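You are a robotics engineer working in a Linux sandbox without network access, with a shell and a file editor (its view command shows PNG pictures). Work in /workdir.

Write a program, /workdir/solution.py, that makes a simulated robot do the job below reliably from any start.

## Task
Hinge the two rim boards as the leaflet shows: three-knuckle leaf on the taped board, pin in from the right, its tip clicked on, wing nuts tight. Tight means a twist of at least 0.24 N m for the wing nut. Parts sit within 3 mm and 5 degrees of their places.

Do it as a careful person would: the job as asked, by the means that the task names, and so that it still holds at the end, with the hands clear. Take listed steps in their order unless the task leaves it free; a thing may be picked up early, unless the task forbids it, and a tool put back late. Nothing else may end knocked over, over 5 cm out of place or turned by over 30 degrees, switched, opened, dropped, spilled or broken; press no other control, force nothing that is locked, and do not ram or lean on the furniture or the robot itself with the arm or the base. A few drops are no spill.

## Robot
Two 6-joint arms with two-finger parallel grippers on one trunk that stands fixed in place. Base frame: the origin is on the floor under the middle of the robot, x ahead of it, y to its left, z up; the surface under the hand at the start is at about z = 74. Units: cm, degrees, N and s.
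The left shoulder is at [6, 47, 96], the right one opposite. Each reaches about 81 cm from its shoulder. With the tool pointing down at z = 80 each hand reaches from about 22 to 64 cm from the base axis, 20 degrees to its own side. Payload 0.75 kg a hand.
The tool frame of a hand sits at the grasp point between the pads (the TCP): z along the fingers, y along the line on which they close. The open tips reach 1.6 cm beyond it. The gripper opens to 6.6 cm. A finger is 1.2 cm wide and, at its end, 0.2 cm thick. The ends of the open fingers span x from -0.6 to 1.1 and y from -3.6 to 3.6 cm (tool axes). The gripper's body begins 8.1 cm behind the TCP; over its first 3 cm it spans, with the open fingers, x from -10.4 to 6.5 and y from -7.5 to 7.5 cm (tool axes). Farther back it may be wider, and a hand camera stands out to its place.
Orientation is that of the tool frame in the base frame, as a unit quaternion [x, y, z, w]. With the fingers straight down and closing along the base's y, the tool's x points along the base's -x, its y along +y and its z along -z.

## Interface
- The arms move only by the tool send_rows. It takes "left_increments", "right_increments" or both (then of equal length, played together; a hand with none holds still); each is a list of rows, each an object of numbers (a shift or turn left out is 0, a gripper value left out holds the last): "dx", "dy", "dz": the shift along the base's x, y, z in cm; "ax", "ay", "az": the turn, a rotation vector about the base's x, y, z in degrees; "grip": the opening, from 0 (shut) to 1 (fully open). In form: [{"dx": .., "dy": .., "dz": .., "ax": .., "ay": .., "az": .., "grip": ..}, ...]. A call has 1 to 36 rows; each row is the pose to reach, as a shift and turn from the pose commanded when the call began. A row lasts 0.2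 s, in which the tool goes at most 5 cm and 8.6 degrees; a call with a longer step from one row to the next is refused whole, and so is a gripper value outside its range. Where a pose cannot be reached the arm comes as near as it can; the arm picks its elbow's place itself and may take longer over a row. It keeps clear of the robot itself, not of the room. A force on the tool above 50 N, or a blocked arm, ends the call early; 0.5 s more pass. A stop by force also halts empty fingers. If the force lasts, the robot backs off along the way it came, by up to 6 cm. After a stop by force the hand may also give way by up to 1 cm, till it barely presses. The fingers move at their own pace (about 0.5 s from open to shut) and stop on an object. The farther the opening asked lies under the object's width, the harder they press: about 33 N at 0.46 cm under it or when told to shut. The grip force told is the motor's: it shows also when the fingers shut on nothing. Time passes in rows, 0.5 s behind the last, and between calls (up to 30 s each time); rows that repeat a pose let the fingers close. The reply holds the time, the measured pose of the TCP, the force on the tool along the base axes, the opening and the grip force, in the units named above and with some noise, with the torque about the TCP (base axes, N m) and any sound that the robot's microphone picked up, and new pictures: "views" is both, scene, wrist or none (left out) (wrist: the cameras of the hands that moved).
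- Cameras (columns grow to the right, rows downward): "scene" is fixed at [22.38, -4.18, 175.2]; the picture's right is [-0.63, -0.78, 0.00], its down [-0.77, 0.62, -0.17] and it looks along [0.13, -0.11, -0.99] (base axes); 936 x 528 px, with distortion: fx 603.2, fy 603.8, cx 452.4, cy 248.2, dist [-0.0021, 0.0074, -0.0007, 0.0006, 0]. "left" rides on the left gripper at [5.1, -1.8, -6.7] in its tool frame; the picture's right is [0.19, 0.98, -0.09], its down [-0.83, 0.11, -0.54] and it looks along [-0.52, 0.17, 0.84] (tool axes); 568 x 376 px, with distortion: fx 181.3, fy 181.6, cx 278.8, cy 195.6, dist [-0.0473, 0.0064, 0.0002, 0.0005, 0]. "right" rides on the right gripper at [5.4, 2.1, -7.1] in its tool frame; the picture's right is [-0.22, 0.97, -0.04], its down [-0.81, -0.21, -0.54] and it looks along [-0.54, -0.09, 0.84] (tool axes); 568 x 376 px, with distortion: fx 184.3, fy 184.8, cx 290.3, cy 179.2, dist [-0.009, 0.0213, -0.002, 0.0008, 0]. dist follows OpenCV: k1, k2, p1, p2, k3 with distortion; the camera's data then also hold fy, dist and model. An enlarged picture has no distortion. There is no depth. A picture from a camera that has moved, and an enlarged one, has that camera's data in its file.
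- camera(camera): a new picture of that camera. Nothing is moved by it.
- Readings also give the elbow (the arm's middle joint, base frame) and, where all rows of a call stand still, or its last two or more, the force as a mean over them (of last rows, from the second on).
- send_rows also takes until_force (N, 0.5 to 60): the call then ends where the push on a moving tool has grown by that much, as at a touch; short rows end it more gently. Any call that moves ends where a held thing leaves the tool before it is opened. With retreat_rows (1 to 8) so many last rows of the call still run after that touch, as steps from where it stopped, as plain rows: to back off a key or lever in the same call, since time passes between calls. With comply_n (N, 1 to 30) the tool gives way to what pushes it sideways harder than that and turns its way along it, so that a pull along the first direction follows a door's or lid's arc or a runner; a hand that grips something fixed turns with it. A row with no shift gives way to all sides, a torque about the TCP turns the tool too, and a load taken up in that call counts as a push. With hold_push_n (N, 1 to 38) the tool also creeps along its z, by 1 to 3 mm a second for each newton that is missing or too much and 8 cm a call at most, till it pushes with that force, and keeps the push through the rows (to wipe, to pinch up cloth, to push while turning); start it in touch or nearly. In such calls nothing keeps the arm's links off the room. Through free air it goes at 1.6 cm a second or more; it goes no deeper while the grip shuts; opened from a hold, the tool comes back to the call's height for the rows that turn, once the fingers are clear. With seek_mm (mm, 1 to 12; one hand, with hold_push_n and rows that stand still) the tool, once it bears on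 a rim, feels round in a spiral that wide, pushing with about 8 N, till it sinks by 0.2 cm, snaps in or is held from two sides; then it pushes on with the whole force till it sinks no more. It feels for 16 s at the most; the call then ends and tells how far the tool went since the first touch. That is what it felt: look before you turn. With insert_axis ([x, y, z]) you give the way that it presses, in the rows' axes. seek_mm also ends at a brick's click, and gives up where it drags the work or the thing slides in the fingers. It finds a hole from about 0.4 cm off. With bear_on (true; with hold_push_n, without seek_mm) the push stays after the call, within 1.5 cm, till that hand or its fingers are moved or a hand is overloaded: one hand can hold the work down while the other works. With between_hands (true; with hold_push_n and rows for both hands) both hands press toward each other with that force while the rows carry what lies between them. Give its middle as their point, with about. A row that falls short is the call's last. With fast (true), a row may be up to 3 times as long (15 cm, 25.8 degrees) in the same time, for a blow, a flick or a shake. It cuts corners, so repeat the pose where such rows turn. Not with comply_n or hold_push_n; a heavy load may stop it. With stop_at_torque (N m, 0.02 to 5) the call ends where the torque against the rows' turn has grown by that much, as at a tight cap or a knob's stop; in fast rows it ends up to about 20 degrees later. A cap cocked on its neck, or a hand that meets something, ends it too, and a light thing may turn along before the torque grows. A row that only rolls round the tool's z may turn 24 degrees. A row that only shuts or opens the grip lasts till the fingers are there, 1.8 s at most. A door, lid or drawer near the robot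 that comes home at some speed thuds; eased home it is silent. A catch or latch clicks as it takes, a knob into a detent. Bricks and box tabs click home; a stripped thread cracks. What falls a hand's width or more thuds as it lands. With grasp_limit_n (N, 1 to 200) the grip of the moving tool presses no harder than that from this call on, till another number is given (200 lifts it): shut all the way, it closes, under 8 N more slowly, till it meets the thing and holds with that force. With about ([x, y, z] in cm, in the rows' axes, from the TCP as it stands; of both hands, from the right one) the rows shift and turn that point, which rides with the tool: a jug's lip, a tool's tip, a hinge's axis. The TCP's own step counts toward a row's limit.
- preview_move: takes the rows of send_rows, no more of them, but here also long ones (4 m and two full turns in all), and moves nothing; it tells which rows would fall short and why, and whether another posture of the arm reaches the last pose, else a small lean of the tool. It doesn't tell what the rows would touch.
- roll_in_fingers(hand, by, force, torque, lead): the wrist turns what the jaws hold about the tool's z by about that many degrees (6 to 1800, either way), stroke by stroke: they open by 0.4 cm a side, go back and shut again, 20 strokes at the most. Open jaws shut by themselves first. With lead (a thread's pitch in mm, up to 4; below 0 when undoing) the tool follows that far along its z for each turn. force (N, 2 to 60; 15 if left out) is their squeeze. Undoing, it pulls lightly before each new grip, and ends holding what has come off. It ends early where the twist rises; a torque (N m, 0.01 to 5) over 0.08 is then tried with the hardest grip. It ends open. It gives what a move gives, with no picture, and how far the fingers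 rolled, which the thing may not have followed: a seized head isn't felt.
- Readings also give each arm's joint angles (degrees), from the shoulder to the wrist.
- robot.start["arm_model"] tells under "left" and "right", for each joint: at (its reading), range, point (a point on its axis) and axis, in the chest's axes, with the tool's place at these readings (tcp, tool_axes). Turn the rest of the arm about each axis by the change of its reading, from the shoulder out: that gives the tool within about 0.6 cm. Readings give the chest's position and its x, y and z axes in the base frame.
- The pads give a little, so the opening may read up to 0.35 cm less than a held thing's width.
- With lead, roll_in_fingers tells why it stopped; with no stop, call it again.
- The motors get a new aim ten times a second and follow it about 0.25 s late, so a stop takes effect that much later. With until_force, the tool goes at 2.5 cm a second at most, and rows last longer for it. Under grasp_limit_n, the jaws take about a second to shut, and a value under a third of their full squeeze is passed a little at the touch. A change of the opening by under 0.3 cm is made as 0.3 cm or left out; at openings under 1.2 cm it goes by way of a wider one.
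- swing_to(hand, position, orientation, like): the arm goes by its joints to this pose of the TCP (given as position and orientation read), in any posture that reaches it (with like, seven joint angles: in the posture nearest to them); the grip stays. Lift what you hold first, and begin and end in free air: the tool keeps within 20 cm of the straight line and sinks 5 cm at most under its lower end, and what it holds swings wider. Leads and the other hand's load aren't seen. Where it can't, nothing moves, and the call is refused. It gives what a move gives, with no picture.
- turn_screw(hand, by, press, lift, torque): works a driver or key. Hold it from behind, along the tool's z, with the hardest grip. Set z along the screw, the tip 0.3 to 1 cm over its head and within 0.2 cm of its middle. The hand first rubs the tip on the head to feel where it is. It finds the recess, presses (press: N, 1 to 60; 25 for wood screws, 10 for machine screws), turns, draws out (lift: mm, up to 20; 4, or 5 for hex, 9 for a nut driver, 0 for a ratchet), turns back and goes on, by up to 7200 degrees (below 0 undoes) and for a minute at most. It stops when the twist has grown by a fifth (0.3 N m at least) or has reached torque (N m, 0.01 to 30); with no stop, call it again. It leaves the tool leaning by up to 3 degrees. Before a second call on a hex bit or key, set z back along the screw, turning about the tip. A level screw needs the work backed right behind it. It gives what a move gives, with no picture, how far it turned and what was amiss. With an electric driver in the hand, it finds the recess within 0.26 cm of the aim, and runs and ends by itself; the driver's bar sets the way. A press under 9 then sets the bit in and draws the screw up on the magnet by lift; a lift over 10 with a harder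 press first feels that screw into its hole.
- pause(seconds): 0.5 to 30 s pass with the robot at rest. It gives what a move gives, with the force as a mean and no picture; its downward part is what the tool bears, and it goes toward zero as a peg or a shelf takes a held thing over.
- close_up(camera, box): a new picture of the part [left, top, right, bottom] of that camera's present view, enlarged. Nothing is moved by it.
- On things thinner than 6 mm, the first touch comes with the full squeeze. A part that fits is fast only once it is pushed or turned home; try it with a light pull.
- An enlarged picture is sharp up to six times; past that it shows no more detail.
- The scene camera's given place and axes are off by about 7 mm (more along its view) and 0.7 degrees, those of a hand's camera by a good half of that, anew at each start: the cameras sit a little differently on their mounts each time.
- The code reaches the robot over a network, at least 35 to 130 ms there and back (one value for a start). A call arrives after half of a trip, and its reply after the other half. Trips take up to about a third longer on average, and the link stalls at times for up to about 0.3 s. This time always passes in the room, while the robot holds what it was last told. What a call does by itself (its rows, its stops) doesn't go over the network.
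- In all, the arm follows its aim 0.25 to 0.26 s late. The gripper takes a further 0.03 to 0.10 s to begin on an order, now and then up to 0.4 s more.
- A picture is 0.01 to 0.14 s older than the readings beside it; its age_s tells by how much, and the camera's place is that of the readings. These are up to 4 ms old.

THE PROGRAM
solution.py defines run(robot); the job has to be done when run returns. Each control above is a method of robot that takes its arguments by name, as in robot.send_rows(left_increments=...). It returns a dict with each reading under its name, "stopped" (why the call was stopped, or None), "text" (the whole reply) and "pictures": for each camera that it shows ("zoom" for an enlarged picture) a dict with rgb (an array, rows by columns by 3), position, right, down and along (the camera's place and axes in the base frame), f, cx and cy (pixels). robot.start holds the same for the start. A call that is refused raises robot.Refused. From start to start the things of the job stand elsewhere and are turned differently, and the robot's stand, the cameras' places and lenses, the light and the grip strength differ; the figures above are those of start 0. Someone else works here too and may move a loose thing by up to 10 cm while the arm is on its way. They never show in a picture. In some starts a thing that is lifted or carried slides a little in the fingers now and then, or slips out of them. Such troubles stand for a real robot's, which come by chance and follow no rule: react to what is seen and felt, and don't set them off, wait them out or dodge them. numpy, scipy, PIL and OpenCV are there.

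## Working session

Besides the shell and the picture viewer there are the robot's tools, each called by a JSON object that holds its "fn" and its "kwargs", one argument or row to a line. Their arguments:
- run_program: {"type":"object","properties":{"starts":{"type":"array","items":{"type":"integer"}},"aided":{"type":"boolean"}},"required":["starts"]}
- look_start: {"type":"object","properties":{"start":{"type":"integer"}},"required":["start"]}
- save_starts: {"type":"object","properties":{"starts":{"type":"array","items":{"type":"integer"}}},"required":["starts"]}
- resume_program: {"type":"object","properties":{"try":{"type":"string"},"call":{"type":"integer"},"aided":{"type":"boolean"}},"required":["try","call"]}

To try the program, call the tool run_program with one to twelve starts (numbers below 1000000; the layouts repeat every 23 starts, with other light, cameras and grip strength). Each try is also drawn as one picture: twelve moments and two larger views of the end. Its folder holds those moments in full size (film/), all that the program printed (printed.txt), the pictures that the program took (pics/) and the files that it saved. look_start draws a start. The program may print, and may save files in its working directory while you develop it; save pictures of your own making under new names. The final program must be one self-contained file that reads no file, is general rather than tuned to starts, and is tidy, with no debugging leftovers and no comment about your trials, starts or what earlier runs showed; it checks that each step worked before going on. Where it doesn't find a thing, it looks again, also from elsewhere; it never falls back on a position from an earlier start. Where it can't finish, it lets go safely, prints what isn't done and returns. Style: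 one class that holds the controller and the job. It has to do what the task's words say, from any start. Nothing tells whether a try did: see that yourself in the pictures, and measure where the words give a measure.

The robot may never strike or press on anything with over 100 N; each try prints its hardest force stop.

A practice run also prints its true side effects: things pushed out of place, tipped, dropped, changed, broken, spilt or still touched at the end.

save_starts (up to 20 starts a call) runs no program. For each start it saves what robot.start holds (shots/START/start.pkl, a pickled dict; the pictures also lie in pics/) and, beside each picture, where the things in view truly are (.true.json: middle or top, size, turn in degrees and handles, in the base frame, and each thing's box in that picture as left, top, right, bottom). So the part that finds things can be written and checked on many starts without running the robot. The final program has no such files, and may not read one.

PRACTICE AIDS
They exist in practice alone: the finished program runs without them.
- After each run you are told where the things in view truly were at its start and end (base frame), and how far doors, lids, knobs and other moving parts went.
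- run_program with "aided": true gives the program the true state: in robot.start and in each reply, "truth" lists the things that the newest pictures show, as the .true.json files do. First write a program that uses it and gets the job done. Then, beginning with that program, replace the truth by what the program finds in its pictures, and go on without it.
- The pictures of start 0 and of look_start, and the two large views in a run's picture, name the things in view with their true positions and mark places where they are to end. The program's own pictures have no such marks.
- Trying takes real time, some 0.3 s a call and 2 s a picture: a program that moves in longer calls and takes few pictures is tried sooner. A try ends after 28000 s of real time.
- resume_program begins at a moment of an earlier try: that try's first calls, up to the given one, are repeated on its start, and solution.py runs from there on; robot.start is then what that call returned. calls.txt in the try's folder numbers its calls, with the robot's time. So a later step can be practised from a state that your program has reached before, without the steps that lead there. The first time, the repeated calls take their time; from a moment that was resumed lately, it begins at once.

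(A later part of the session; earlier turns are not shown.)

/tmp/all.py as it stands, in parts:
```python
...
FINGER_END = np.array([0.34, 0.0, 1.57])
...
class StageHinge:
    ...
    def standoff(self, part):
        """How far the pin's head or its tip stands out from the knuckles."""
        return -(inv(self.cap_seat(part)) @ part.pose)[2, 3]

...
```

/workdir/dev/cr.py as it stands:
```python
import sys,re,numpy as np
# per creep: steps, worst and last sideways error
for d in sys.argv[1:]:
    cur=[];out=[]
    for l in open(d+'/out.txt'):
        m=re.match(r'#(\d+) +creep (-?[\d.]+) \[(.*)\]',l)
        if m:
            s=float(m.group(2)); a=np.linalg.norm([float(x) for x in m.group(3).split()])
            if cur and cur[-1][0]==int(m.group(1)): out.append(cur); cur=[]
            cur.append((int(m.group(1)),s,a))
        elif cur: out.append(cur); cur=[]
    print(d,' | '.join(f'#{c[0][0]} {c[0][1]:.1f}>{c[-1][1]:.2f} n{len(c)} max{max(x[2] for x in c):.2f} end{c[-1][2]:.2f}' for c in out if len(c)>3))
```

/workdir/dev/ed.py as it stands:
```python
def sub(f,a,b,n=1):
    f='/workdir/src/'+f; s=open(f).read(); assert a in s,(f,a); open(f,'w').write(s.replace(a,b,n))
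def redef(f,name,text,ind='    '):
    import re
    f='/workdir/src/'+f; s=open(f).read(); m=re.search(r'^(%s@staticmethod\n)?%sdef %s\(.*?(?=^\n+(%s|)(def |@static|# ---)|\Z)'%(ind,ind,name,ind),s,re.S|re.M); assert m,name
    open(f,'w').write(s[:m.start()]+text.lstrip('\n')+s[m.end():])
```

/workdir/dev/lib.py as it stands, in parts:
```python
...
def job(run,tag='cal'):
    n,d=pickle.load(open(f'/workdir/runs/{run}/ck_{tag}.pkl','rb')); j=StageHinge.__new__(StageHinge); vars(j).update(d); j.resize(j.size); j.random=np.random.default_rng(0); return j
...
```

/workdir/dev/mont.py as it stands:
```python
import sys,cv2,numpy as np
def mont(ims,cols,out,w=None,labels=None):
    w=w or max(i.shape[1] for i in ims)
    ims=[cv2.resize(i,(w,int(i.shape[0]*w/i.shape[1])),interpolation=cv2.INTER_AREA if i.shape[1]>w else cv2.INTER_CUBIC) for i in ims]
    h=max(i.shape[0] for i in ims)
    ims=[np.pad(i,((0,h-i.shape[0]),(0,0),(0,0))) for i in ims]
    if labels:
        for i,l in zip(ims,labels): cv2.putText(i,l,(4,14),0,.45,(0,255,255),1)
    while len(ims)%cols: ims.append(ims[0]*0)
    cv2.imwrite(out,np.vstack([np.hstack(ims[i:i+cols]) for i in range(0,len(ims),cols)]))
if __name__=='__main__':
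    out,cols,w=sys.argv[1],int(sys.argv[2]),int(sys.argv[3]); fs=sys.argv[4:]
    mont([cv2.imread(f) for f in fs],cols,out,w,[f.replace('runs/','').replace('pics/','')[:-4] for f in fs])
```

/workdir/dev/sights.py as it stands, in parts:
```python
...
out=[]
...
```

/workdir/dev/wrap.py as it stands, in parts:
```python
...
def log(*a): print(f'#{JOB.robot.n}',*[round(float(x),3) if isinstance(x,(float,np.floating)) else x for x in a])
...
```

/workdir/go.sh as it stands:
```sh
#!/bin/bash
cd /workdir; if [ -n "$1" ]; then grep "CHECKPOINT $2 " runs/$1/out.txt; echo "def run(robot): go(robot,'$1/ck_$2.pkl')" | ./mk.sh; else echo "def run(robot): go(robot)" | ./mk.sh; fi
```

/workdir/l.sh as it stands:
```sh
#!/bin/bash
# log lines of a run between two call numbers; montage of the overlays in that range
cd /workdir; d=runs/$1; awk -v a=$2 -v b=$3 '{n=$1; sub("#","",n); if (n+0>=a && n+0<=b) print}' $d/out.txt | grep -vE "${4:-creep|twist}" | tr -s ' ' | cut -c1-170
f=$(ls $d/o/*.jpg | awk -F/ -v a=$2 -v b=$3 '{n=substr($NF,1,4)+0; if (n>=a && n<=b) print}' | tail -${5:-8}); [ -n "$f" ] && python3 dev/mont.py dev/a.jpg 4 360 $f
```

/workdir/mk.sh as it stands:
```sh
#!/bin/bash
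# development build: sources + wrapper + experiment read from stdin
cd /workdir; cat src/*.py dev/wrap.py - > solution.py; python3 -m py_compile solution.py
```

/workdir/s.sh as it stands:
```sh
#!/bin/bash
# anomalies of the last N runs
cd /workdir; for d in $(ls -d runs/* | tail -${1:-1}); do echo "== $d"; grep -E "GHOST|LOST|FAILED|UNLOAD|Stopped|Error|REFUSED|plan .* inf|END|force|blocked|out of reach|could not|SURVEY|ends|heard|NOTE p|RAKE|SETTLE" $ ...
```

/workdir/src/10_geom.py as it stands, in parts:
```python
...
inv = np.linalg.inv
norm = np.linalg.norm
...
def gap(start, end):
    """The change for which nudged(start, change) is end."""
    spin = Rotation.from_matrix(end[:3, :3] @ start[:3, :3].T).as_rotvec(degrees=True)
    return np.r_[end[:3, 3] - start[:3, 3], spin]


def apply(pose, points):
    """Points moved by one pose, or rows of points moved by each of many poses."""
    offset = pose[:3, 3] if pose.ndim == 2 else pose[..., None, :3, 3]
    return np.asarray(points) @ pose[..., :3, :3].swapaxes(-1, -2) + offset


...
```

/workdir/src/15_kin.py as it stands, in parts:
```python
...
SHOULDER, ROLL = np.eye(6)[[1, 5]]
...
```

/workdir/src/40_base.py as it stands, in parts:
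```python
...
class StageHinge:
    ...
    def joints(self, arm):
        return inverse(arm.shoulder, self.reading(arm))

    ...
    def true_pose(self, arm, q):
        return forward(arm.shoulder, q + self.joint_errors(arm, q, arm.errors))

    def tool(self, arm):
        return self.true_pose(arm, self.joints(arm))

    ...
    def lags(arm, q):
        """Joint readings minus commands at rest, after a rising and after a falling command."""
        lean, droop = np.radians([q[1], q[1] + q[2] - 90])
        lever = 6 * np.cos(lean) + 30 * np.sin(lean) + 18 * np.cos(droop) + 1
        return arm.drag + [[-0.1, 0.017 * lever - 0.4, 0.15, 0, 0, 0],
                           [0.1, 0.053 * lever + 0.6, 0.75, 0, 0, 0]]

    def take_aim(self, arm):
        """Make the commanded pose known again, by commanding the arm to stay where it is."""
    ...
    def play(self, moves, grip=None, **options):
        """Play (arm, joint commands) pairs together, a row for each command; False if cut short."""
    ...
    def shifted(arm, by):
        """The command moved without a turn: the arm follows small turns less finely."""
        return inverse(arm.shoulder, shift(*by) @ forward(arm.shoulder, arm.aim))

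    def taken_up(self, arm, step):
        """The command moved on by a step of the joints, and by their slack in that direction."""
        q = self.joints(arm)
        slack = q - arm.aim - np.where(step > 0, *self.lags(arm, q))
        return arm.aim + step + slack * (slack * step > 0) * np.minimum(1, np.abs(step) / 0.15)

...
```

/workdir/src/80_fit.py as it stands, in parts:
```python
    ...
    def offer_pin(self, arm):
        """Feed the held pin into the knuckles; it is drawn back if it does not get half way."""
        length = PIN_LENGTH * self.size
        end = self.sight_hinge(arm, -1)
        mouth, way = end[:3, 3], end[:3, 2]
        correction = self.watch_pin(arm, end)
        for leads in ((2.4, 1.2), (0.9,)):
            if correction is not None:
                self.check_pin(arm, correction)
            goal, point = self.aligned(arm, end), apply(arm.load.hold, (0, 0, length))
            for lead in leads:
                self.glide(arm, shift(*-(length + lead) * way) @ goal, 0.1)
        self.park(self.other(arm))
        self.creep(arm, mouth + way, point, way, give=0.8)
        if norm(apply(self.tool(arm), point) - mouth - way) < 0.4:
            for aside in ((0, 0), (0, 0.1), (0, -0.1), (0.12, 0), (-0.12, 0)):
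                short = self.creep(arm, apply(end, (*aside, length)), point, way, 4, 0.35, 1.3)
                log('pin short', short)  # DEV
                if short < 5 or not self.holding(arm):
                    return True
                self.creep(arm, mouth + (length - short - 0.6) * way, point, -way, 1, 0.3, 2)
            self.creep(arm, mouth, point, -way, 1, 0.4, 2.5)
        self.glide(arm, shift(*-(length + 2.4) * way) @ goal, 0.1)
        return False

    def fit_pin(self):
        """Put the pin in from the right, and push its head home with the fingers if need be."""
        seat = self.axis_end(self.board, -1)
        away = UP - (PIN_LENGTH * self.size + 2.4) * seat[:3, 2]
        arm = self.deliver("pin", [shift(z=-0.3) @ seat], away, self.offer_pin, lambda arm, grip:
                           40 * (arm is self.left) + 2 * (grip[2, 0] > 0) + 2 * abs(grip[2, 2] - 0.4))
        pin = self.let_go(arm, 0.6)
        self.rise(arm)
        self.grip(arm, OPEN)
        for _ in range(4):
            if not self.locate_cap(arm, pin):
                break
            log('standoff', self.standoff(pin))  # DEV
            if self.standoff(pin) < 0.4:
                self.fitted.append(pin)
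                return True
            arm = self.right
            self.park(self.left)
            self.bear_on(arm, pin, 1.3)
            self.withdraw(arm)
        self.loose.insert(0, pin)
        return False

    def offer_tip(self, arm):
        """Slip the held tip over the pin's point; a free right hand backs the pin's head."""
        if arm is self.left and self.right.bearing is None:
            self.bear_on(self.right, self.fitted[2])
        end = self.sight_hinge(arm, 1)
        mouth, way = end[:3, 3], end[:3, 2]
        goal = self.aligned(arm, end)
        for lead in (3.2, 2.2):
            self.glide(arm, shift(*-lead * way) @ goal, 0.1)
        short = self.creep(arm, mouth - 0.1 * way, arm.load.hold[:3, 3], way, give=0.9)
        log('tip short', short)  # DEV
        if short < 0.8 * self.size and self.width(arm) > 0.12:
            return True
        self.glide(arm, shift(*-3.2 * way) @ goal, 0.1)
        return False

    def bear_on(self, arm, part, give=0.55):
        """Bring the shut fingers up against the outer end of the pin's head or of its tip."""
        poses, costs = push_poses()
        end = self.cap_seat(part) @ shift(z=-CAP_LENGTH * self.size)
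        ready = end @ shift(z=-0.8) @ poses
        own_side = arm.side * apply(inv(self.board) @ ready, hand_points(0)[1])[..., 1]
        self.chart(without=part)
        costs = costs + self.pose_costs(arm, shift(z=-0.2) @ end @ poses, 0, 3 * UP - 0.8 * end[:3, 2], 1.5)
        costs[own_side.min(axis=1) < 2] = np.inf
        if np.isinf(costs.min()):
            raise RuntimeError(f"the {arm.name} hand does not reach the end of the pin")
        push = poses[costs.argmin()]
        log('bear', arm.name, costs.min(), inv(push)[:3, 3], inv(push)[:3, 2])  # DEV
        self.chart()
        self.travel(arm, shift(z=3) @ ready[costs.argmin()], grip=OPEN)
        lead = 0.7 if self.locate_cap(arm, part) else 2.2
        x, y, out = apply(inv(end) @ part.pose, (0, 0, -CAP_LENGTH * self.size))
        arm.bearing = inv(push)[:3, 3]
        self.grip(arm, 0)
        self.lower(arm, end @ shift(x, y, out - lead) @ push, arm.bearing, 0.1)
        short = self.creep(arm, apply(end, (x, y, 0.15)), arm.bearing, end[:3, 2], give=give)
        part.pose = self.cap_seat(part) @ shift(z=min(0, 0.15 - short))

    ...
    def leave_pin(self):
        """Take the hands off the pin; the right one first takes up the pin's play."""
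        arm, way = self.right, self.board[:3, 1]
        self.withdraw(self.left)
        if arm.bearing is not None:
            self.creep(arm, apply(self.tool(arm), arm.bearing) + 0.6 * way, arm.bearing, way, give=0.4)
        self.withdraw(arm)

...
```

```bash
cd /workdir; cat > /tmp/t.py <<'E'
import sys,re; sys.path.insert(0,'/workdir/dev')
from lib import *
for r,c,a,b in (('057_start157','054_start157',267,340),('054_start157','054_start157',268,330),('056_start174','054_start174',257,317)):
    j=job(c,'s2'); L=np.loadtxt(f'/workdir/runs/{r}/lags.txt'); L=L[(L[:,0]>a)&(L[:,0]<b)&(L[:,1]==-1)]; B=inv(j.board); T0=B@j.true_pose(j.right,L[0,8:14])
    lg=dict((int(n),s) for n,s in re.findall(r'#(\d+) +creep (.*)',open(f'/workdir/runs/{r}/out.txt').read())); print(r)
    for l in L[::7]:
        T=B@j.true_pose(j.right,l[8:14]); print(int(l[0]),apply(T,FINGER_END),gap(T0,T)[3:].round(1),(l[14:17]@j.board[:3,:3]).round(),lg.get(int(l[0]),'')[:28])
E
python3 /tmp/t.py | tr -s ' '
```

```text
057_start157
268 [ 0.08 -16.41 0.46] [0. 0. 0.] [-9. -6. 2.] 1.926 [ 0.03 -0. 0.11] 0.
275 [ 0.08 -15.93 0.45] [-0.1 0.2 0.2] [-8. -6. 2.] 1.442 [ 0.08 -0.01 0.14] 0.
282 [ 0.14 -15.38 0.61] [-0.5 0.5 0.4] [-10. -7. 2.] 0.895 [ 0.05 -0. 0.05] 0.
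289 [ 0.21 -14.47 0.68] [-0.8 0.7 0.8] [-8. -7. 2.] 9.316 [ 0.05 -0. 0.03] 0.
296 [ 0.29 -12.36 0.63] [-0.7 0.7 1. ] [-9. -8. 2.] 7.206 [ 0.01 -0. 0.07] 0.
303 [ 0.33 -11.85 0.71] [-0.9 0.8 1.3] [-9. -7. 2.] 6.69 [ 0.02 -0. 0.03] 0.0
310 [ 0.26 -9.97 0.72] [-1. 1. 1.3] [-10. -9. 0.] 4.812 [ 0.11 -0.01 0.04] 0.
317 [ 0.3 -9.41 0.73] [-1.5 1.4 1.4] [-12. -9. 1.] 4.251 [ 0.07 -0.01 0.12] 0.
324 [ 0.22 -6.68 0.69] [-1.4 1.3 1.5] [-12. -11. 1.] 1.52 [ 0.18 -0.01 0.15] 0.0
331 [ 0.23 -5.29 0.56] [-2.2 2.1 1.6] [-20. -21. 6.] 0.136 [ 0.17 -0.01 0.42] 0.
338 [ 0.22 -5.26 0.53] [-4. 3.6 1.5] [-18. -25. 7.] 0.11 [ 0.19 -0.01 0.8 ] 1.2
054_start157
269 [ 0.07 -16.12 0.32] [0. 0. 0.] [-9. -5. 2.] 1.759 [ 0.14 -0.01 0.1 ] 0.
276 [ 0.28 -15.75 0.42] [-0. -0. 0.3] [-1. -1. 2.] 1.39 [-0.02 0. 0.01] 0.0
283 [ 0.18 -15.34 0.37] [-0. 0.2 0.2] [-8. -5. 1.] 0.975 [ 0.05 -0. 0.06] 0.
290 [ 0.3 -14.89 0.42] [-0. 0.1 0.2] [-9. -6. 2.] 0.528 [-0.06 0. -0. ] 0.
297 [ 0.17 -13.78 0.43] [-0. 0.1 0.1] [-10. -7. 2.] 8.745 [ 0.06 -0. -0.01] 0.
304 [ 0.29 -11.44 0.43] [0.1 0.1 0.4] [-10. -7. 4.] 6.411 [-0.01 0. -0.02] 0.
311 [ 0.2 -10.24 0.41] [-0. 0.3 0.2] [-10. -9. 2.] 5.206 [ 0.03 -0. 0.01] 0.
318 [ 0.26 -7.75 0.42] [-0.2 0.5 0.4] [-11. -11. 4.] 2.713 [ 0. -0. 0.04] 0.
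325 [ 0.26 -5.28 0.45] [-0.2 0.7 0.7] [-15. -14. 5.] 0.247 [ 0.07 -0.01 0.02] 0.
056_start174
258 [ 0.21 -15.15 0.37] [0. 0. 0.] [-6. -7. 2.] 1.871 [-0.12 0.02 0.1 ] 0.
265 [ 0.04 -14.53 0.43] [-0.1 0.1 0. ] [-6. -7. 2.] 1.25 [ 0.05 -0.01 0.06] 0.0
272 [ 0.09 -13.73 0.53] [-0.1 0. 0.3] [-8. -7. 2.] 0.452 [ 0.05 -0.01 -0.05] 0.
279 [ 0.14 -13.22 0.47] [-0.3 0.2 0.3] [-7. -8. 2.] 8.347 [ 0. -0. 0.04] 0.
286 [ 0.14 -11.91 0.5 ] [-0.5 0.2 0.4] [-7. -8. 1.] 7.035 [ 0.01 -0. 0.05] 0.
293 [ 0.17 -9.48 0.55] [-0.6 0.3 0.5] [-8. -9. 1.] 4.612 [ 0. -0. 0.03] 0.
300 [ 0.17 -7.1 0.55] [-0.7 0.4 0.7] [-8. -9. 1.] 2.226 [ 0.03 -0. 0.04] 0.
307 [ 0.18 -5. 0.49] [-0.9 0.6 0.8] [-11. -14. 4.] 0.129 [ 0.05 -0.01 0.14] 0.
314 [ 0.23 -4.97 0.46] [-2.4 1.4 0.7] [-22. -35. 12.] 0.1 [-0.01 0. 0.44] 1.03
```

```bash
cd /workdir; cat > /tmp/e.py <<'E'
import sys; sys.path.insert(0,'/workdir/dev')
from ed import *
sub('80_fit.py','apply(end, (*aside, length))','apply(end, (*aside, length - 0.15))')
sub('80_fit.py','if self.standoff(pin) < 0.4:','if self.standoff(pin) < 0.55:')
E
python3 /tmp/e.py; ./go.sh
```

```text
(no output)
```

{"fn": "run_program", "kwargs": {
  "starts": [197,200,183,199,180,190,182,198]
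}}

```text
start 197: the program ran to its end; ended at 5101 s after 2271 calls; force stops 0; side effects: none; picture: runs/058_start197/film.png
truly, at the start (base frame, cm): three-knuckle stage hinge leaf middle [42.5, 23.4, 75.6], turned 150.0 degrees; two-knuckle stage hinge leaf middle [53.1, 22.2, 75.6], turned 126.0 degrees; ball-head pin middle [28.6, -0.1, 74.5], turned -6.0 degrees; pin tip middle [34.2, 15.4, 73.8], turned -32.0 degrees; wing nut middle [31.8, -10.9, 73.7], turned -165.0 degrees; wing nut middle [32.1, -17.5, 73.7], turned 22.0 degrees; wing nut middle [58.4, -10.2, 73.7], turned 66.0 degrees; wing nut middle [40.7, -22.3, 73.7], turned 104.0 degrees; pin rest middle [28.6, -0.3, 74.0], turned -96.0 degrees; leaf rest middle [47.9, 22.3, 74.0], turned -96.0 degrees; cross screwdriver middle [49.3, 32.2, 74.6], turned -8.0 degrees; cross-head screw middle [46.3, 41.0, 75.0], turned -89.0 degrees; cross-head screw middle [49.7, 41.0, 75.0], turned -89.0 degrees; leaflet middle [76.6, 0.5, 87.1], turned -95.0 degrees
truly, at the end (base frame, cm): three-knuckle stage hinge leaf middle [49.8, -0.2, 77.4], turned -99.0 degrees; two-knuckle stage hinge leaf middle [45.8, 0.3, 77.4], turned -99.0 degrees; ball-head pin middle [47.8, -0.3, 77.4], turned -8.0 degrees; pin tip middle [48.6, 5.0, 77.4], turned -8.0 degrees; wing nut middle [45.0, 3.2, 77.8], turned -140.0 degrees; wing nut middle [17.5, 11.2, 5.1], turned -117.0 degrees; wing nut middle [50.6, -3.1, 77.8], turned -38.0 degrees; wing nut middle [51.3, 2.3, 77.8], turned 63.0 degrees; cross-head screw middle [46.3, 41.0, 75.0], turned -89.0 degrees; wedge middle [45.4, 51.6, 73.9], turned -8.0 degrees; cross-head screw middle [49.7, 41.0, 75.0], turned -89.0 degrees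; screw block middle [51.4, 41.1, 74.1], turned -89.0 degrees; eye hook middle [38.6, 69.3, 75.2], turned -128.0 degrees; cross screwdriver middle [49.3, 32.2, 74.6], turned -8.0 degrees; cross-head screw middle [53.1, 41.1, 75.0], turned -89.0 degrees; cross-head screw middle [56.4, 41.1, 75.0], turned -89.0 degrees

start 200: the program ran to its end; ended at 2073 s after 1360 calls; force stops 0; side effects: none; picture: runs/058_start200/film.png
truly, at the start (base frame, cm): three-knuckle stage hinge leaf middle [46.8, 13.5, 76.4], turned 95.0 degrees; two-knuckle stage hinge leaf middle [60.4, 11.8, 76.4], turned -77.0 degrees; ball-head pin middle [29.8, -19.4, 75.5], turned -10.0 degrees; pin tip middle [38.9, -6.8, 74.7], turned 170.0 degrees; wing nut middle [36.7, -18.3, 74.5], turned -164.0 degrees; wing nut middle [46.0, -34.1, 74.5], turned -23.0 degrees; wing nut middle [48.5, -20.4, 74.5], turned 51.0 degrees; wing nut middle [44.0, -25.1, 74.5], turned -4.0 degrees; leaf rest middle [53.6, 12.7, 74.7], turned -102.0 degrees; pin rest middle [29.7, -19.6, 74.9], turned -100.0 degrees; cross screwdriver middle [47.9, 24.3, 75.3], turned -12.0 degrees; cross-head screw middle [57.6, 28.3, 75.8], turned -85.0 degrees; wedge middle [43.5, 37.5, 74.7], turned -27.0 degrees; cross-head screw middle [61.0, 28.6, 75.8], turned -85.0 degrees
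truly, at the end (base frame, cm): three-knuckle stage hinge leaf middle [54.2, -9.4, 78.7], turned -100.0 degrees; two-knuckle stage hinge leaf middle [49.5, -8.7, 78.7], turned -99.0 degrees; ball-head pin middle [51.8, -9.3, 78.8], turned 171.0 degrees; pin tip middle [52.9, -3.3, 78.8], turned 170.0 degrees; wing nut middle [47.7, -11.5, 79.2], turned 139.0 degrees; wing nut middle [56.0, -6.6, 79.2], turned 100.0 degrees; wing nut middle [54.9, -12.7, 79.2], turned 145.0 degrees; wing nut middle [48.8, -5.4, 79.2], turned 107.0 degrees; wedge middle [43.5, 37.5, 74.7], turned -27.0 degrees; eye hook middle [50.2, 52.9, 76.0], turned -73.0 degrees; pin rest middle [29.7, -19.6, 74.9], turned -100.0 degrees; cross screwdriver middle [47.9, 24.3, 75.3], turned -12.0 degrees; cross-head screw middle [57.6, 28.3, 75.8], turned -85.0 degrees; hanger block middle [64.3, 59.3, 78.1], turned 171.0 degrees; cross-head screw middle [61.0, 28.6, 75.8], turned -85.0 degrees

start 183: the program ran to its end; ended at 2504 s after 1387 calls; force stops 1, the hardest at 68 N; side effects: none; picture: runs/058_start183/film.png
truly, at the start (base frame, cm): three-knuckle stage hinge leaf middle [37.2, 18.5, 76.3], turned 91.0 degrees; two-knuckle stage hinge leaf middle [48.9, 19.6, 76.3], turned 73.0 degrees; ball-head pin middle [31.7, -19.8, 75.2], turned 158.0 degrees; pin tip middle [31.8, 2.9, 74.6], turned 147.0 degrees; wing nut middle [33.1, -7.7, 74.4], turned -141.0 degrees; wing nut middle [39.6, -19.0, 74.4], turned -98.0 degrees; wing nut middle [44.9, -12.4, 74.4], turned -87.0 degrees; wing nut middle [46.4, -17.1, 74.4], turned -97.0 degrees; pin rest middle [31.9, -20.7, 74.7], turned -59.0 degrees; leaf rest middle [43.6, 18.7, 74.6], turned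 -89.0 degrees; cross screwdriver middle [34.4, 27.8, 75.4], turned 0.0 degrees; cross-head screw middle [40.3, 36.5, 75.8], turned -91.0 degrees
truly, at the end (base frame, cm): three-knuckle stage hinge leaf middle [47.5, -2.0, 78.3], turned -86.0 degrees; two-knuckle stage hinge leaf middle [43.1, -2.4, 78.3], turned -85.0 degrees; ball-head pin middle [45.3, -2.5, 78.4], turned -175.0 degrees; pin tip middle [44.9, 3.2, 78.4], turned 4.0 degrees; wing nut middle [41.7, 0.4, 78.7], turned 35.0 degrees; wing nut middle [49.0, -4.9, 78.7], turned 84.0 degrees; wing nut middle [48.5, 1.0, 78.7], turned -14.0 degrees; wing nut middle [42.2, -5.4, 78.7], turned 119.0 degrees; wedge middle [27.5, 48.5, 74.6], turned 63.0 degrees; cross-head screw middle [36.5, 36.5, 75.8], turned -91.0 degrees; eye hook middle [30.7, 58.6, 76.1], turned -63.0 degrees; cross-head screw middle [40.3, 36.5, 75.8], turned -91.0 degrees; cross-head screw middle [44.1, 36.5, 75.8], turned -91.0 degrees; screw block middle [42.2, 36.5, 74.8], turned -91.0 degrees; cross screwdriver middle [34.4, 27.8, 75.4], turned 0.0 degrees; cross-head screw middle [47.9, 36.4, 75.8], turned -91.0 degrees

start 199: the program ran to its end; ended at 810 s after 593 calls; force stops 1, the hardest at 50 N; side effects: hg leaf on the floor; hg leaf on the floor; hg pin on the floor; picture: runs/058_start199/film.png
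truly, at the start (base frame, cm): three-knuckle stage hinge leaf middle [37.7, 30.5, 76.5], turned -173.0 degrees; two-knuckle stage hinge leaf middle [50.6, 31.5, 76.5], turned 79.0 degrees; ball-head pin middle [32.1, 9.8, 75.6], turned -17.0 degrees; pin tip middle [28.9, 20.8, 74.8], turned -105.0 degrees; wing nut middle [39.4, -3.5, 74.7], turned 165.0 degrees; wing nut middle [34.0, -2.5, 74.7], turned 171.0 degrees; wing nut middle [44.9, -1.5, 74.7], turned -127.0 degrees; wing nut middle [47.6, -8.7, 74.7], turned -17.0 degrees; pin rest middle [32.0, 9.5, 75.0], turned -107.0 degrees; cross screwdriver middle [42.6, 40.7, 75.5], turned 1.0 degrees; leaf rest middle [44.8, 30.8, 74.9], turned -92.0 degrees; screw block middle [45.5, 50.1, 75.0], turned -89.0 degrees; wedge middle [34.1, 61.3, 74.8], turned -6.0 degrees
truly, at the end (base frame, cm): three-knuckle stage hinge leaf middle [58.1, -1.3, 0.2], turned -112.0 degrees; two-knuckle stage hinge leaf middle [63.1, -2.7, 0.2], turned -101.0 degrees; ball-head pin middle [59.9, -39.7, 0.6], turned 7.0 degrees; pin tip middle [28.9, 20.8, 74.8], turned -105.0 degrees; wing nut middle [39.4, -3.5, 74.7], turned 165.0 degrees; wing nut middle [34.0, -2.5, 74.7], turned 171.0 degrees; wing nut middle [45.2, -1.3, 74.6], turned -129.0 degrees; wing nut middle [47.6, -8.7, 74.7], turned -17.0 degrees; cross-head screw middle [40.5, 50.0, 75.9], turned -89.0 degrees; cross screwdriver middle [42.6, 40.7, 75.5], turned 1.0 degrees; cross-head screw middle [43.9, 50.0, 75.9], turned -89.0 degrees; wedge middle [34.1, 61.3, 74.8], turned -6.0 degrees; screw block middle [45.5, 50.1, 75.0], turned -89.0 degrees; cross-head screw middle [47.2, 50.1, 75.9], turned -89.0 degrees; eye hook middle [28.3, 69.3, 76.1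], turned -95.0 degrees; cross-head screw middle [50.5, 50.2, 75.9], turned -89.0 degrees

start 180: the program ran to its end; ended at 4128 s after 2254 calls; force stops 1, the hardest at 50 N; side effects: none; picture: runs/058_start180/film.png
truly, at the start (base frame, cm): three-knuckle stage hinge leaf middle [49.1, 18.9, 75.9], turned 57.0 degrees; two-knuckle stage hinge leaf middle [58.0, 17.2, 75.9], turned -113.0 degrees; ball-head pin middle [37.7, -5.6, 74.8], turned 6.0 degrees; pin tip middle [42.4, 12.4, 74.0], turned -8.0 degrees; wing nut middle [35.1, -17.4, 73.9], turned -48.0 degrees; wing nut middle [47.5, -13.2, 73.9], turned 81.0 degrees; wing nut middle [56.8, -19.5, 73.9], turned -81.0 degrees; wing nut middle [49.8, -22.5, 73.9], turned 131.0 degrees; leaf rest middle [53.3, 18.2, 74.2], turned -103.0 degrees; pin rest middle [37.7, -5.8, 74.2], turned -84.0 degrees; cross screwdriver middle [51.1, 36.1, 74.9], turned -39.0 degrees; cross-head screw middle [53.2, 43.1, 75.4], turned -113.0 degrees; cross-head screw middle [56.8, 41.6, 75.4], turned -113.0 degrees; cross-head screw middle [60.3, 40.2, 75.4], turned -113.0 degrees; screw block middle [58.5, 40.9, 74.3], turned -113.0 degrees; leaflet middle [79.3, 4.5, 85.6], turned -109.0 degrees
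truly, at the end (base frame, cm): three-knuckle stage hinge leaf middle [55.3, 1.6, 77.9], turned -95.0 degrees; two-knuckle stage hinge leaf middle [50.8, 1.9, 77.9], turned -95.0 degrees; ball-head pin middle [53.0, 1.4, 78.0], turned 175.0 degrees; pin tip middle [53.5, 7.3, 78.0], turned 174.0 degrees; wing nut middle [56.7, 4.4, 78.3], turned -18.0 degrees; wing nut middle [49.8, 4.9, 78.3], turned 49.0 degrees; wing nut middle [56.3, -1.6, 78.3], turned 49.0 degrees; wing nut middle [49.3, -1.0, 78.3], turned 33.0 degrees; wedge middle [45.3, 52.8, 74.2], turned 27.0 degrees; cross screwdriver middle [51.1, 36.1, 74.9], turned -39.0 degrees; cross-head screw middle [53.2, 43.1, 75.4], turned -113.0 degrees; eye hook middle [40.1, 70.8, 75.6], turned -95.0 degrees; cross-head screw middle [56.8, 41.6, 75.4], turned -113.0 degrees; screw block middle [58.5, 40.9, 74.3], turned -113.0 degrees; cross-head screw middle [60.3, 40.2, 75.4], turned -113.0 degrees; cross-head screw middle [63.8, 38.7, 75.4], turned -113.0 degrees

start 190: the program ran to its end; ended at 2301 s after 1416 calls; force stops 0; side effects: none; picture: runs/058_start190/film.png
truly, at the start (base frame, cm): three-knuckle stage hinge leaf middle [55.7, 19.6, 77.3], turned 22.0 degrees; two-knuckle stage hinge leaf middle [65.4, 9.7, 77.3], turned -78.0 degrees; ball-head pin middle [38.6, 1.9, 76.3], turned -10.0 degrees; pin tip middle [53.6, 7.1, 75.7], turned 131.0 degrees; wing nut middle [50.5, -14.8, 75.4], turned 139.0 degrees; wing nut middle [41.6, -22.1, 75.4], turned 169.0 degrees; wing nut middle [52.9, -19.9, 75.4], turned -121.0 degrees; wing nut middle [55.3, -24.3, 75.4], turned -74.0 degrees; pin rest middle [38.4, 2.1, 75.7], turned -148.0 degrees; leaf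 rest middle [61.1, 14.2, 75.6], turned -138.0 degrees
truly, at the end (base frame, cm): three-knuckle stage hinge leaf middle [57.2, -7.1, 79.4], turned -125.0 degrees; two-knuckle stage hinge leaf middle [53.6, -4.5, 79.4], turned -125.0 degrees; ball-head pin middle [55.2, -6.1, 79.5], turned -35.0 degrees; pin tip middle [58.6, -1.3, 79.5], turned -32.0 degrees; wing nut middle [56.5, -10.3, 79.9], turned -44.0 degrees; wing nut middle [60.0, -5.5, 79.9], turned -50.0 degrees; wing nut middle [50.8, -6.3, 79.9], turned -88.0 degrees; wing nut middle [54.3, -1.4, 79.9], turned -51.0 degrees

start 182: the program ran to its end; ended at 2170 s after 1851 calls; force stops 0; side effects: none; picture: runs/058_start182/film.png
truly, at the start (base frame, cm): three-knuckle stage hinge leaf middle [47.9, 21.3, 75.5], turned 89.0 degrees; two-knuckle stage hinge leaf middle [58.0, 17.4, 75.5], turned 77.0 degrees; ball-head pin middle [29.1, -11.3, 74.5], turned 5.0 degrees; pin tip middle [37.1, 0.6, 73.8], turned -83.0 degrees; wing nut middle [39.1, -13.6, 73.7], turned 115.0 degrees; wing nut middle [52.5, -17.5, 73.7], turned -117.0 degrees; wing nut middle [48.5, -10.7, 73.7], turned -129.0 degrees; wing nut middle [43.6, -16.9, 73.7], turned 179.0 degrees; leaf rest middle [54.1, 18.8, 74.0], turned -109.0 degrees; pin rest middle [29.1, -11.6, 74.0], turned -85.0 degrees; cross screwdriver middle [48.6, 31.6, 74.6], turned -8.0 degrees; cross-head screw middle [48.9, 39.7, 75.0], turned -111.0 degrees; cross-head screw middle [52.1, 38.5, 75.0], turned -111.0 degrees; cross-head screw middle [55.4, 37.2, 75.0], turned -111.0 degrees; screw block middle [53.8, 37.9, 74.1], turned -111.0 degrees; cross-head screw middle [58.7, 36.0, 75.0], turned -111.0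 degrees
truly, at the end (base frame, cm): three-knuckle stage hinge leaf middle [50.9, 1.3, 77.3], turned -103.0 degrees; two-knuckle stage hinge leaf middle [46.8, 2.1, 77.3], turned -103.0 degrees; ball-head pin middle [48.8, 1.4, 77.4], turned -14.0 degrees; pin tip middle [36.8, 18.2, 73.8], turned 165.0 degrees; wing nut middle [39.1, -13.6, 73.7], turned 115.0 degrees; wing nut middle [52.5, -17.5, 73.7], turned -117.0 degrees; wing nut middle [48.5, -10.7, 73.7], turned -129.0 degrees; wing nut middle [43.6, -16.9, 73.7], turned 179.0 degrees; wedge middle [44.7, 54.9, 73.9], turned 32.0 degrees; cross-head screw middle [48.9, 39.7, 75.0], turned -111.0 degrees; cross screwdriver middle [48.6, 31.6, 74.6], turned -8.0 degrees; cross-head screw middle [52.1, 38.5, 75.0], turned -111.0 degrees; screw block middle [53.8, 37.9, 74.1], turned -111.0 degrees; cross-head screw middle [55.4, 37.2, 75.0], turned -111.0 degrees; eye hook middle [45.7, 69.2, 75.3], turned -113.0 degrees; cross-head screw middle [58.7, 36.0, 75.0], turned -111.0 degrees

start 198: the program ran to its end; ended at 1952 s after 1173 calls; force stops 0; side effects: none; picture: runs/058_start198/film.png
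truly, at the start (base frame, cm): three-knuckle stage hinge leaf middle [41.7, 23.0, 77.0], turned -45.0 degrees; two-knuckle stage hinge leaf middle [52.6, 25.4, 77.0], turned -66.0 degrees; ball-head pin middle [32.0, -8.8, 75.9], turned -172.0 degrees; pin tip middle [29.7, 6.2, 75.3], turned -151.0 degrees; wing nut middle [36.8, -0.7, 75.0], turned 55.0 degrees; wing nut middle [41.3, -17.4, 75.0], turned 75.0 degrees; wing nut middle [57.4, -9.2, 75.0], turned 166.0 degrees; wing nut middle [47.1, -12.4, 75.0], turned -123.0 degrees; pin rest middle [32.2, -9.1, 75.4], turned -82.0 degrees; leaf rest middle [47.4, 24.0, 75.3], turned -77.0 degrees; cross screwdriver middle [42.2, 33.3, 76.0], turned 9.0 degrees; cross-head screw middle [43.3, 44.9, 76.5], turned -97.0 degrees; cross-head screw middle [47.1, 44.4, 76.5], turned -97.0 degrees; cross-head screw middle [50.9, 43.9, 76.5], turned -97.0 degrees; screw block middle [49.0, 44.2, 75.4], turned -97.0 degrees; wedge middle [31.6, 47.9, 75.3], turned 22.0 degrees
truly, at the end (base frame, cm): three-knuckle stage hinge leaf middle [52.9, 4.4, 79.1], turned -86.0 degrees; two-knuckle stage hinge leaf middle [48.5, 4.0, 79.1], turned -85.0 degrees; ball-head pin middle [50.7, 3.9, 79.1], turned -176.0 degrees; pin tip middle [50.2, 9.9, 79.1], turned 5.0 degrees; wing nut middle [46.9, 6.8, 79.5], turned 1.0 degrees; wing nut middle [53.9, 7.5, 79.5], turned 164.0 degrees; wing nut middle [54.5, 1.5, 79.5], turned -155.0 degrees; wing nut middle [47.5, 0.8, 79.5], turned -140.0 degrees; wedge middle [31.6, 47.9, 75.3], turned 22.0 degrees; eye hook middle [29.7, 59.6, 76.8], turned -57.0 degrees; cross-head screw middle [43.3, 44.9, 76.5], turned -97.0 degrees; cross-head screw middle [47.1, 44.4, 76.5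], turned -97.0 degrees; cross screwdriver middle [42.2, 33.3, 76.0], turned 9.0 degrees; screw block middle [49.0, 44.2, 75.4], turned -97.0 degrees; cross-head screw middle [50.9, 43.9, 76.5], turned -97.0 degrees; cross-head screw middle [54.7, 43.4, 76.5], turned -97.0 degrees
```

```bash
cd /workdir; ./s.sh 8 600
```

```text
== runs/058_start180
#100 SURVEY| #491 ['right OOR joint 4, 6 at its end (1 is at the shoulder); short by 0.2 cm and 3.0 degrees)']|#491 OFFER FAILED pin| #493 ['right OOR joint 6 at its end (1 is at the shoulder); short by 0.5 cm and 4.0 degrees)']|#493 UNLOAD pin 0.0|#525 SURVEY|#533 GHOST pin [50.49 19.42 73.67]|#560 SURVEY|#567 GHOST pin [49.89 19.02 74.37]|#596 SURVEY|#615 LOST AT PICK 0.0 1.517|#623 GHOST pin [52.12 -8.22 73.67]|#652 SURVEY|#658 GHOST pin [53.41 33.93 73.67]|#687 SURVEY|#694 GHOST pin [56.09 13.22 73.67]|#724 SURVEY|#733 GHOST pin [53.09 13.82 73.67]|#762 SURVEY|#769 GHOST pin [57.11 17.38 7

== runs/058_start182
#100 SURVEY|#224 OFFER FAILED leaf2|#339 inf tip|#339 RAKE 0.83|#475 OFFER FAILED tip|#522 OFFER FAILED tip|#567 OFFER FAILED tip|#606 OFFER FAILED tip|#606 UNLOAD tip 1.29|#716 OFFER FAILED tip|#759 OFFER FAILED tip|#802 OFFER FAILED tip|#843 OFFER FAILED tip|#843 UNLOAD tip 1.29|#957 OFFER FAILED tip|#1012 OFFER FAILED tip|#1061 OFFER FAILED tip|#1115 OFFER FAILED tip|#1115 UNLOAD tip 1.29|#1226 OFFER FAILED tip|#1273 OFFER FAILED tip|#1326 OFFER FAILED tip|#1369 OFFER FAILED tip|#1369 UNLOAD tip 1.29|#1484 OFFER FAILED tip|#1524 OFFER FAILED tip|#1581 OFFER FAILED tip|#1614 OFFER FAILED tip

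== runs/058_start183
#97 SURVEY| #425 ['heard: snap']|#443 inf nut|#443 RAKE 0.529|#457 inf nut|#457 RAKE 0.393| #901 ["right OOR the arm can't take that pose from this posture; short by 0.0 cm and 4.0 degrees)"]|#907 inf nut|#907 RAKE 0.441| #937 ['(right hand) 68 N| #1377 ["right OOR the arm can't take that pose from this posture; short by 0.0 cm and 4.0 degrees)"]|#1385 SETTLE -0.054|#1387 END 9 t 2503.8 real 2691|

== runs/058_start190
#98 SURVEY|#193 NOTE pick blocked|#209 NOTE pick blocked|#232 NOTE pick blocked| #767 ['heard: snap']|#1031 OFFER FAILED nut|#1414 SETTLE 0.006|#1416 END 9 t 2300.9 real 2423|

== runs/058_start197
#98 SURVEY|#268 OFFER FAILED pin| #449 ['heard: snap']|#510 inf nut|#510 RAKE 0.399|#527 inf nut|#527 RAKE 0.527|#541 inf nut|#541 RAKE 0.583|#557 inf nut|#557 RAKE 0.713| #569 ['heard: thud, thud']|#583 GHOST nut [ 23.54 -26.12 73.88]|#611 SURVEY|#777 inf nut|#777 RAKE 1.21|#1165 GHOST nut [44.48 3.75 77.44]|#1195 SURVEY|#1205 GHOST nut [58.74 -2.04 73.86]|#1234 SURVEY|#1243 GHOST nut [43.45 -1.91 77.44]|#1273 SURVEY|#1277 GHOST nut [50.68 31.92 74.1 ]|#1306 SURVEY|#1315 GHOST nut [57. 5.21 77.44]|#1345 SURVEY|#1354 GHOST nut [43.57 -5.98 74.1 ]|#1384 SURVEY|#1389 GHOST nut [55.16 31.13 74.1 

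== runs/058_start198
#99 SURVEY| #417 ['heard: snap']|#730 OFFER FAILED nut|#1171 SETTLE -0.005|#1173 END 9 t 1952.3 real 2075|

== runs/058_start199
#99 SURVEY|#293 OFFER FAILED pin|#361 OFFER FAILED pin|#421 OFFER FAILED pin| #520 ['(right hand) 50 N| REFUSED send_rows row 1 steps farther than a row can; nothing moved|Stopped: row 1 steps farther than a row can; nothing moved.| #548 ["right OOR the arm can't take that pose from this posture; short by 0.0 cm and 8.0 degrees)"]| #592 ['right OOR joint 6 at its end (1 is at the shoulder); short by 1.2 cm and 3.0 degrees)', 'heard: thud, |#592 END 2 t 809.5 real 1027|

== runs/058_start200
#101 SURVEY|#468 OFFER FAILED tip|#547 OFFER FAILED tip|#594 OFFER FAILED tip|#638 OFFER FAILED tip|#638 UNLOAD tip 1.48| #753 ['heard: snap']|#1358 SETTLE -0.02|#1360 END 9 t 2073.3 real 2334|
```

```bash
cd /workdir; for r in 182 200; do grep "tip short" runs/058_start$r/out.txt | awk '{printf "%s ",$4}'; echo; done; for d in runs/058* runs/054* runs/049*; do grep "tip short" $d/out.txt | tail -1| awk '{printf "%s ",$4}'; done; echo; ./l.sh 058_start182 425 478 xxx 6 | sed 's/creep //' | awk '!/^#[0-9]+ [0-9-]/ || NR%3==0' | cut -c1-90 | paste - -
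```

```text
0.938 0.993 0.917 1.535 0.845 1.005 0.869 0.967 0.914 0.876 0.86 0.846 0.844 0.891 0.775 0.913 0.884 0.874 0.885 0.98 1.041 1.082 0.939 0.833 
0.923 0.874 0.98 1.114 0.474 
0.766 0.833 0.447 -0.0 0.388 0.194 0.474 0.028 0.033 -0.009 0.055 0.747 0.015 0.374 -0.039 0.04 0.096 0.253 -0.031 -0.026 0.025 -0.091 0.232 -0.039 
#427 2.405 [-0.14 0.03 0.25] 0.15 1.57	#430 2.429 [ 0.24 -0.05 0.38] 0.24 0.257
#433 2.397 [-0.02 0. 0.31] 0.45 0.667	#436 2.415 [ 0.05 -0.01 0.24] 0.54 0.914
#439 2.164 [ 0.01 -0. 0.04] 0.294 0.623	#442 1.746 [-0.1 0.02 0.04] 0.0 0.412
#445 1.666 [-0.04 0.01 0.09] 0.036 0.636	#448 1.37 [-0.18 0.04 -0.14] 0.014 0.461
#451 1.198 [-0.06 0.01 0.06] 0.056 0.477	#454 1.055 [-0. 0. 0.06] 0.075 0.386
#457 1.059 [-0.1 0.02 0.07] 0.165 0.551	#460 1.053 [ 0.04 -0.01 0.16] 0.37 0.646
#463 1.027 [ 0.01 -0. 0.06] 0.53 0.499	#466 0.983 [-0.07 0.01 0.12] 0.652 0.43
#469 0.946 [ 0.03 -0.01 0.16] 0.668 0.6	#472 0.939 [-0. 0. 0.08] 0.863 0.509
#474 tip short 0.938	#475 OFFER FAILED tip
#477 load tip 1.29 0.912 [ 0.01 -0. -0.01 -0.27 0.34 0.23]	
```

```bash
cd /workdir; ./l.sh 058_start199 200 600 "creep" 1 | grep -vE "sight pin|locate board" | cut -c1-120 | head -50; python3 dev/cr.py runs/058_start199
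```

```text
#212 at drop [ 0.42 -0.3 1.62 -1.83 -1.39 -0.32]
#217 plan pin 4.486 right 1.512 31.31 None
#228 at grip [-0.02 0.02 -0.02 -0.06 0.12 0.1 ]
#231 load pin 1.39 0.861 [-0.02 -0.02 -0.03 -0.13 0. -0.06]
#233 load pin 1.39 0.87 [ 0.01 0.01 -0.01 -0.17 0.06 -0.02]
#235 locate leaf3 [-0.02 0.01 0.02 -0.01 -0.01 0.08] 0.176
#241 pin check 0.795 [ 0.04 -0.01 -0.04 0.27 0.08 -0.11] [-0. -0.01 0.01 0.64 0.25 1.17]
#246 pin check 0.738 [ 0.04 -0.01 -0.04 0.27 0.08 -0.11] [ 0. -0.02 0. -0.11 0.29 -0.34]
#293 OFFER FAILED pin
#295 load pin 1.39 0.841 [0. 0.01 0. 0.22 0.98 0.32]
#297 locate leaf3 [-0.09 0.02 0.05 0.02 -0.01 0.21] 0.399
#303 pin check 0.814 [-0.01 -0.04 0. 0.21 0.06 -0.19] [-0.01 -0.04 0. 0.04 0.19 -0.1 ]
#308 pin check 0.743 [-0.01 -0.04 0. 0.21 0.06 -0.19] [ 0. 0.07 -0. 0.78 0.37 1.26]
#361 OFFER FAILED pin
#363 load pin 1.36 0.803 [-0.01 -0.01 0.03 -0.28 -0.84 -0.37]
#365 locate leaf3 [-0.03 0.01 0.04 0.16 -0.07 -0.93] 0.682
#371 pin check 0.847 [-0.04 -0.03 -0.02 0.29 0.01 -0.12] [ 0.01 -0.12 -0.01 -1.53 0.01 -2.68]
#376 pin check 0.78 [-0.04 -0.03 -0.02 0.29 0.01 -0.12] [-0. -0.01 -0. -0.02 -0.15 -0.04]
#421 OFFER FAILED pin
#423 load pin 1.36 0.88 [-0.01 -0. 0.01 -0.06 0.09 0.04]
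#425 locate leaf3 [-0.04 0.01 0.03 0.01 -0.03 0.08] 0.224
#431 pin check 0.868 [ 0.02 -0.02 -0.02 0.29 0.03 -0.17] [-0. -0.01 0. 0.08 0.19 -0.04]
#436 pin check 0.826 [ 0.02 -0.02 -0.02 0.29 0.03 -0.17] [ 0. 0.01 -0. 0.02 0.21 -0.01]
#515 pin short 5.726
 #520 ['stopped in row 1 (right hand): the force on the tool passed its limit at 50 N (the readings are from after the s
#544 pin short 6.276
 #548 ["right hand out of reach, approached as far as the arm can: row 1 (row 1: the arm can't take that pose from this 
 #592 ['right hand out of reach, approached as far as the arm can: row 29 (row 29: joint 6 at its end (1 is at the shoul
#592 END 2 t 809.5 real 1027
runs/058_start199 #133 0.8>-0.05 n6 max0.12 end0.09 | #248 2.1>0.84 n45 max0.58 end0.34 | #310 2.1>0.78 n51 max0.52 end0.28 | #378 2.0>0.88 n43 max0.69 end0.59 | #438 1.9>0.02 n35 max0.26 end0.04 | #472 9.2>5.73 n44 max0.91 end0.91 | #515 0.5>0.29 n5 max0.91 end0.52 | #521 5.9>6.28 n24 max0.85 end0.84 | #544 0.5>0.12 n4 max0.95 end0.88 | #549 15.0>10.51 n40 max2.81 end2.81
```

```bash
cd /workdir; cat > /tmp/e.py <<'E'
import sys; sys.path.insert(0,'/workdir/dev')
from ed import *
redef('40_base.py','creep','''
    def creep(self, arm, target, point, way, guided=0.0, stride=0.15, give=0.55, free=0.0):
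        """Ease a point of the tool along a line to a target; gives how far it falls short.

        The aim is corrected sideways after every step, except over the last, guided stretch.
        The joints' slack is taken up over the first, free stretch only, since in touch their
        lags carry the push. The way ends early where it is blocked.
        """
        self.take_aim(arm)
        onward = self.shifted(arm, 0.1 * way) - arm.aim
        least, pressed, waited = (target - apply(self.tool(arm), point)) @ way, 0.0, 0
        touch = least - free
        while True:
            miss = target - apply(self.tool(arm), point)
            short = miss @ way
            aside = (miss - short * way) * (short > guided)
            pressed = max(0.0, pressed - 2 * max(0.0, least - short))
            least = min(least, short)
            log('  creep', short, miss - short * way, pressed, (self.joints(arm) - arm.aim)[1])  # DEV
            if short < 0.04 or pressed > give:
                return short
            waited = waited + 1 if norm(aside) > 0.06 and waited < 3 else 0
            ahead = 0.03 if waited else min(stride, short + 0.02)
            pressed += ahead
            aim = self.shifted(arm, ahead * way + 0.6 * aside.clip(-0.25, 0.25))
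            if least > touch:
                back = (aim - arm.aim) * SHOULDER * ((aim - arm.aim) * onward < 0)
                aim = self.taken_up(arm, 0.85 * (aim - arm.aim - back)) + back
            if not self.play([(arm, [aim])]):
                return (target - apply(self.tool(arm), point)) @ way
''')
sub('80_fit.py','point, way, give=0.8)','point, way, give=0.8, free=0.65)')
sub('80_fit.py','way, give=0.9)','way, give=0.9, free=0.6)')
sub('80_fit.py','end[:3, 2], give=give)','end[:3, 2], give=give, free=0.4)')
sub('80_fit.py','arm.bearing, way, give=0.4)','arm.bearing, way, give=0.44)')
E
python3 /tmp/e.py; ./l.sh 058_start197 470 570 "creep" 8 | cut -c1-150; ./l.sh 058_start183 438 480 "creep" 0 | cut -c1-150;  ./l.sh 058_start183 895 940 "creep" 0 | cut -c1-150; d=runs/058_start197/o;  python3 dev/mont.py dev/a.jpg 4 400 $d/0510* $d/0527* runs/058_start183/o/0443* runs/058_start183/o/0907*
```

```text
#470 sight nut 0.935 [ 0.07 0.03 0.04 0.72 11.71 -1.38] h 0.663 [-0.96 -0.29 0. ] 1.0
#470 plan nut 9.05 right 3.011 11.002 (array([39.5 , -1.81, 76.85]), 10, 70)
#472 sight nut 0.894 [ 0.05 0.05 -0.09 -1.02 12.74 0.13] h 0.528 [-0.95 -0.31 0.02] 1.0
#488 at grip [ 0.12 -0.06 -0.08 -0.06 -0.39 -0.02]
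#491 load nut 2.91 0.902 [ 0.08 -0.07 0.08 1.87 -0.3 -3.41]
 #492 ['stopped in row 13 (right hand): the held thing left the tool; the commanded pose is now the measured one']
#498 sight nut 0.171 [ 0.49 -1.38 -0.32 19.05 -34.31 13.33] h 3.143 [-0.81 0.58 0.07] -0.193
#500 sight nut 0.512 [ 6.45 3.73 -0.19 6.94 -26.56 -0.51] h 3.265 [-0.92 0.4 0.04] 1.0
#505 sight nut 0.192 [ 0.6 -1.26 -1.05 -3.94 -13.45 15.77] h 2.411 [-1. 0.08 0.02] -0.284
#508 sight nut 0.793 [ -0.6 2.65 -2.7 105.63 95.98 -5.92] h 0.758 [ 0.9 -0.06 -0.43] 1.0
#510 sight nut 0.955 [-0.08 -0.02 0.1 -0.74 -1.08 -1.18] h 0.971 [ 0.89 -0.01 -0.45] 0.83
#510 plan nut inf left 3.011 113.018 None
#510 RAKE 0.399 right [ 0.03 0.08 -1. ]
#527 sight nut 0.902 [ 0.58 1.95 0. 0.02 0.38 44.39] h 0.916 [ 0.89 -0.01 -0.45] 1.0
#527 plan nut inf left 3.011 113.352 None
#527 RAKE 0.527 right [-0.26 0.22 -0.94]
#541 sight nut 0.95 [-0.54 0.86 -0.39 3.72 34.25 61.29] h 0.497 [0.96 0.29 0.03] 1.0
#541 plan nut inf left 3.011 141.403 None
#541 RAKE 0.583 right [-0.34 0.06 -0.94]
#557 sight nut 0.863 [ 0.25 -0.17 0.06 7.51 9.85 4.76] h 0.628 [0.95 0.3 0.01] 1.0
#557 plan nut inf left 3.011 140.477 None
#557 RAKE 0.713 right [-0.4 0.14 -0.91]
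 #569 ['heard: thud, thud']
#440 CHECKPOINT s4 t 701.4 real 1087
#443 sight nut 0.979 [-0.07 0.04 0.12 -1.17 -1.31 2.83] h 0.759 [-1. 0.02 -0.02] 1.0
#443 plan nut inf left 3.229 38.717 None
#443 RAKE 0.529 right [-0.03 0.17 -0.98]
#457 sight nut 0.918 [-0.25 0.48 -0.15 18.62 2.98 11.16] h 0.529 [-0.95 -0.32 -0.02] 1.0
#457 plan nut inf left 3.229 39.312 None
#457 RAKE 0.393 right [ 0. -0. -1.]
#471 sight nut 0.935 [ -0.06 -0.27 -0.35 -20.2 -2.21 -6.56] h 0.276 [-0.97 0.25 0.01] 1.0
#471 plan nut 8.791 right 3.229 10.47 (array([37.77, -5.71, 77.47]), 10, 70)
#474 sight nut 0.891 [ 0.03 -0.04 0.08 -12.91 -0.92 0.01] h 0.673 [-0.95 0.3 0.02] 1.0
 #896 ['stopped in row 14 (right hand): the torque grew by the amount asked; the commanded pose is now the measured one']
#899 twist -7.475 1.31 0.578
#900 twist -6.556 1.31 0.681
 #901 ["right hand out of reach, approached as far as the arm can: row 1 (row 1: the arm can't take that pose from this posture; short by 0.0 cm and 4
#901 stroke 14 False -45 6 [ 0.07 -0.09 0.05] 0.0 0.63
#905 locate nut [-0.02 -0.11 0.02 -0. 0.67 2.69] 0.948
#905 tight at 0.293 0.63
#905 CHECKPOINT s6 t 1600.6 real 1894
#907 sight nut 0.983 [-0.04 -0.04 -0.05 -0.47 -0.92 -2.78] h 0.587 [-1. -0.01 -0.02] 1.0
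#907 plan nut inf left 3.229 39.048 None
#907 RAKE 0.441 right [-0. -0. -1.]
 #937 ['stopped in row 1 (right hand): the force on the tool passed its limit at 68 N (the readings are from after the stop); the commanded pose is no
```

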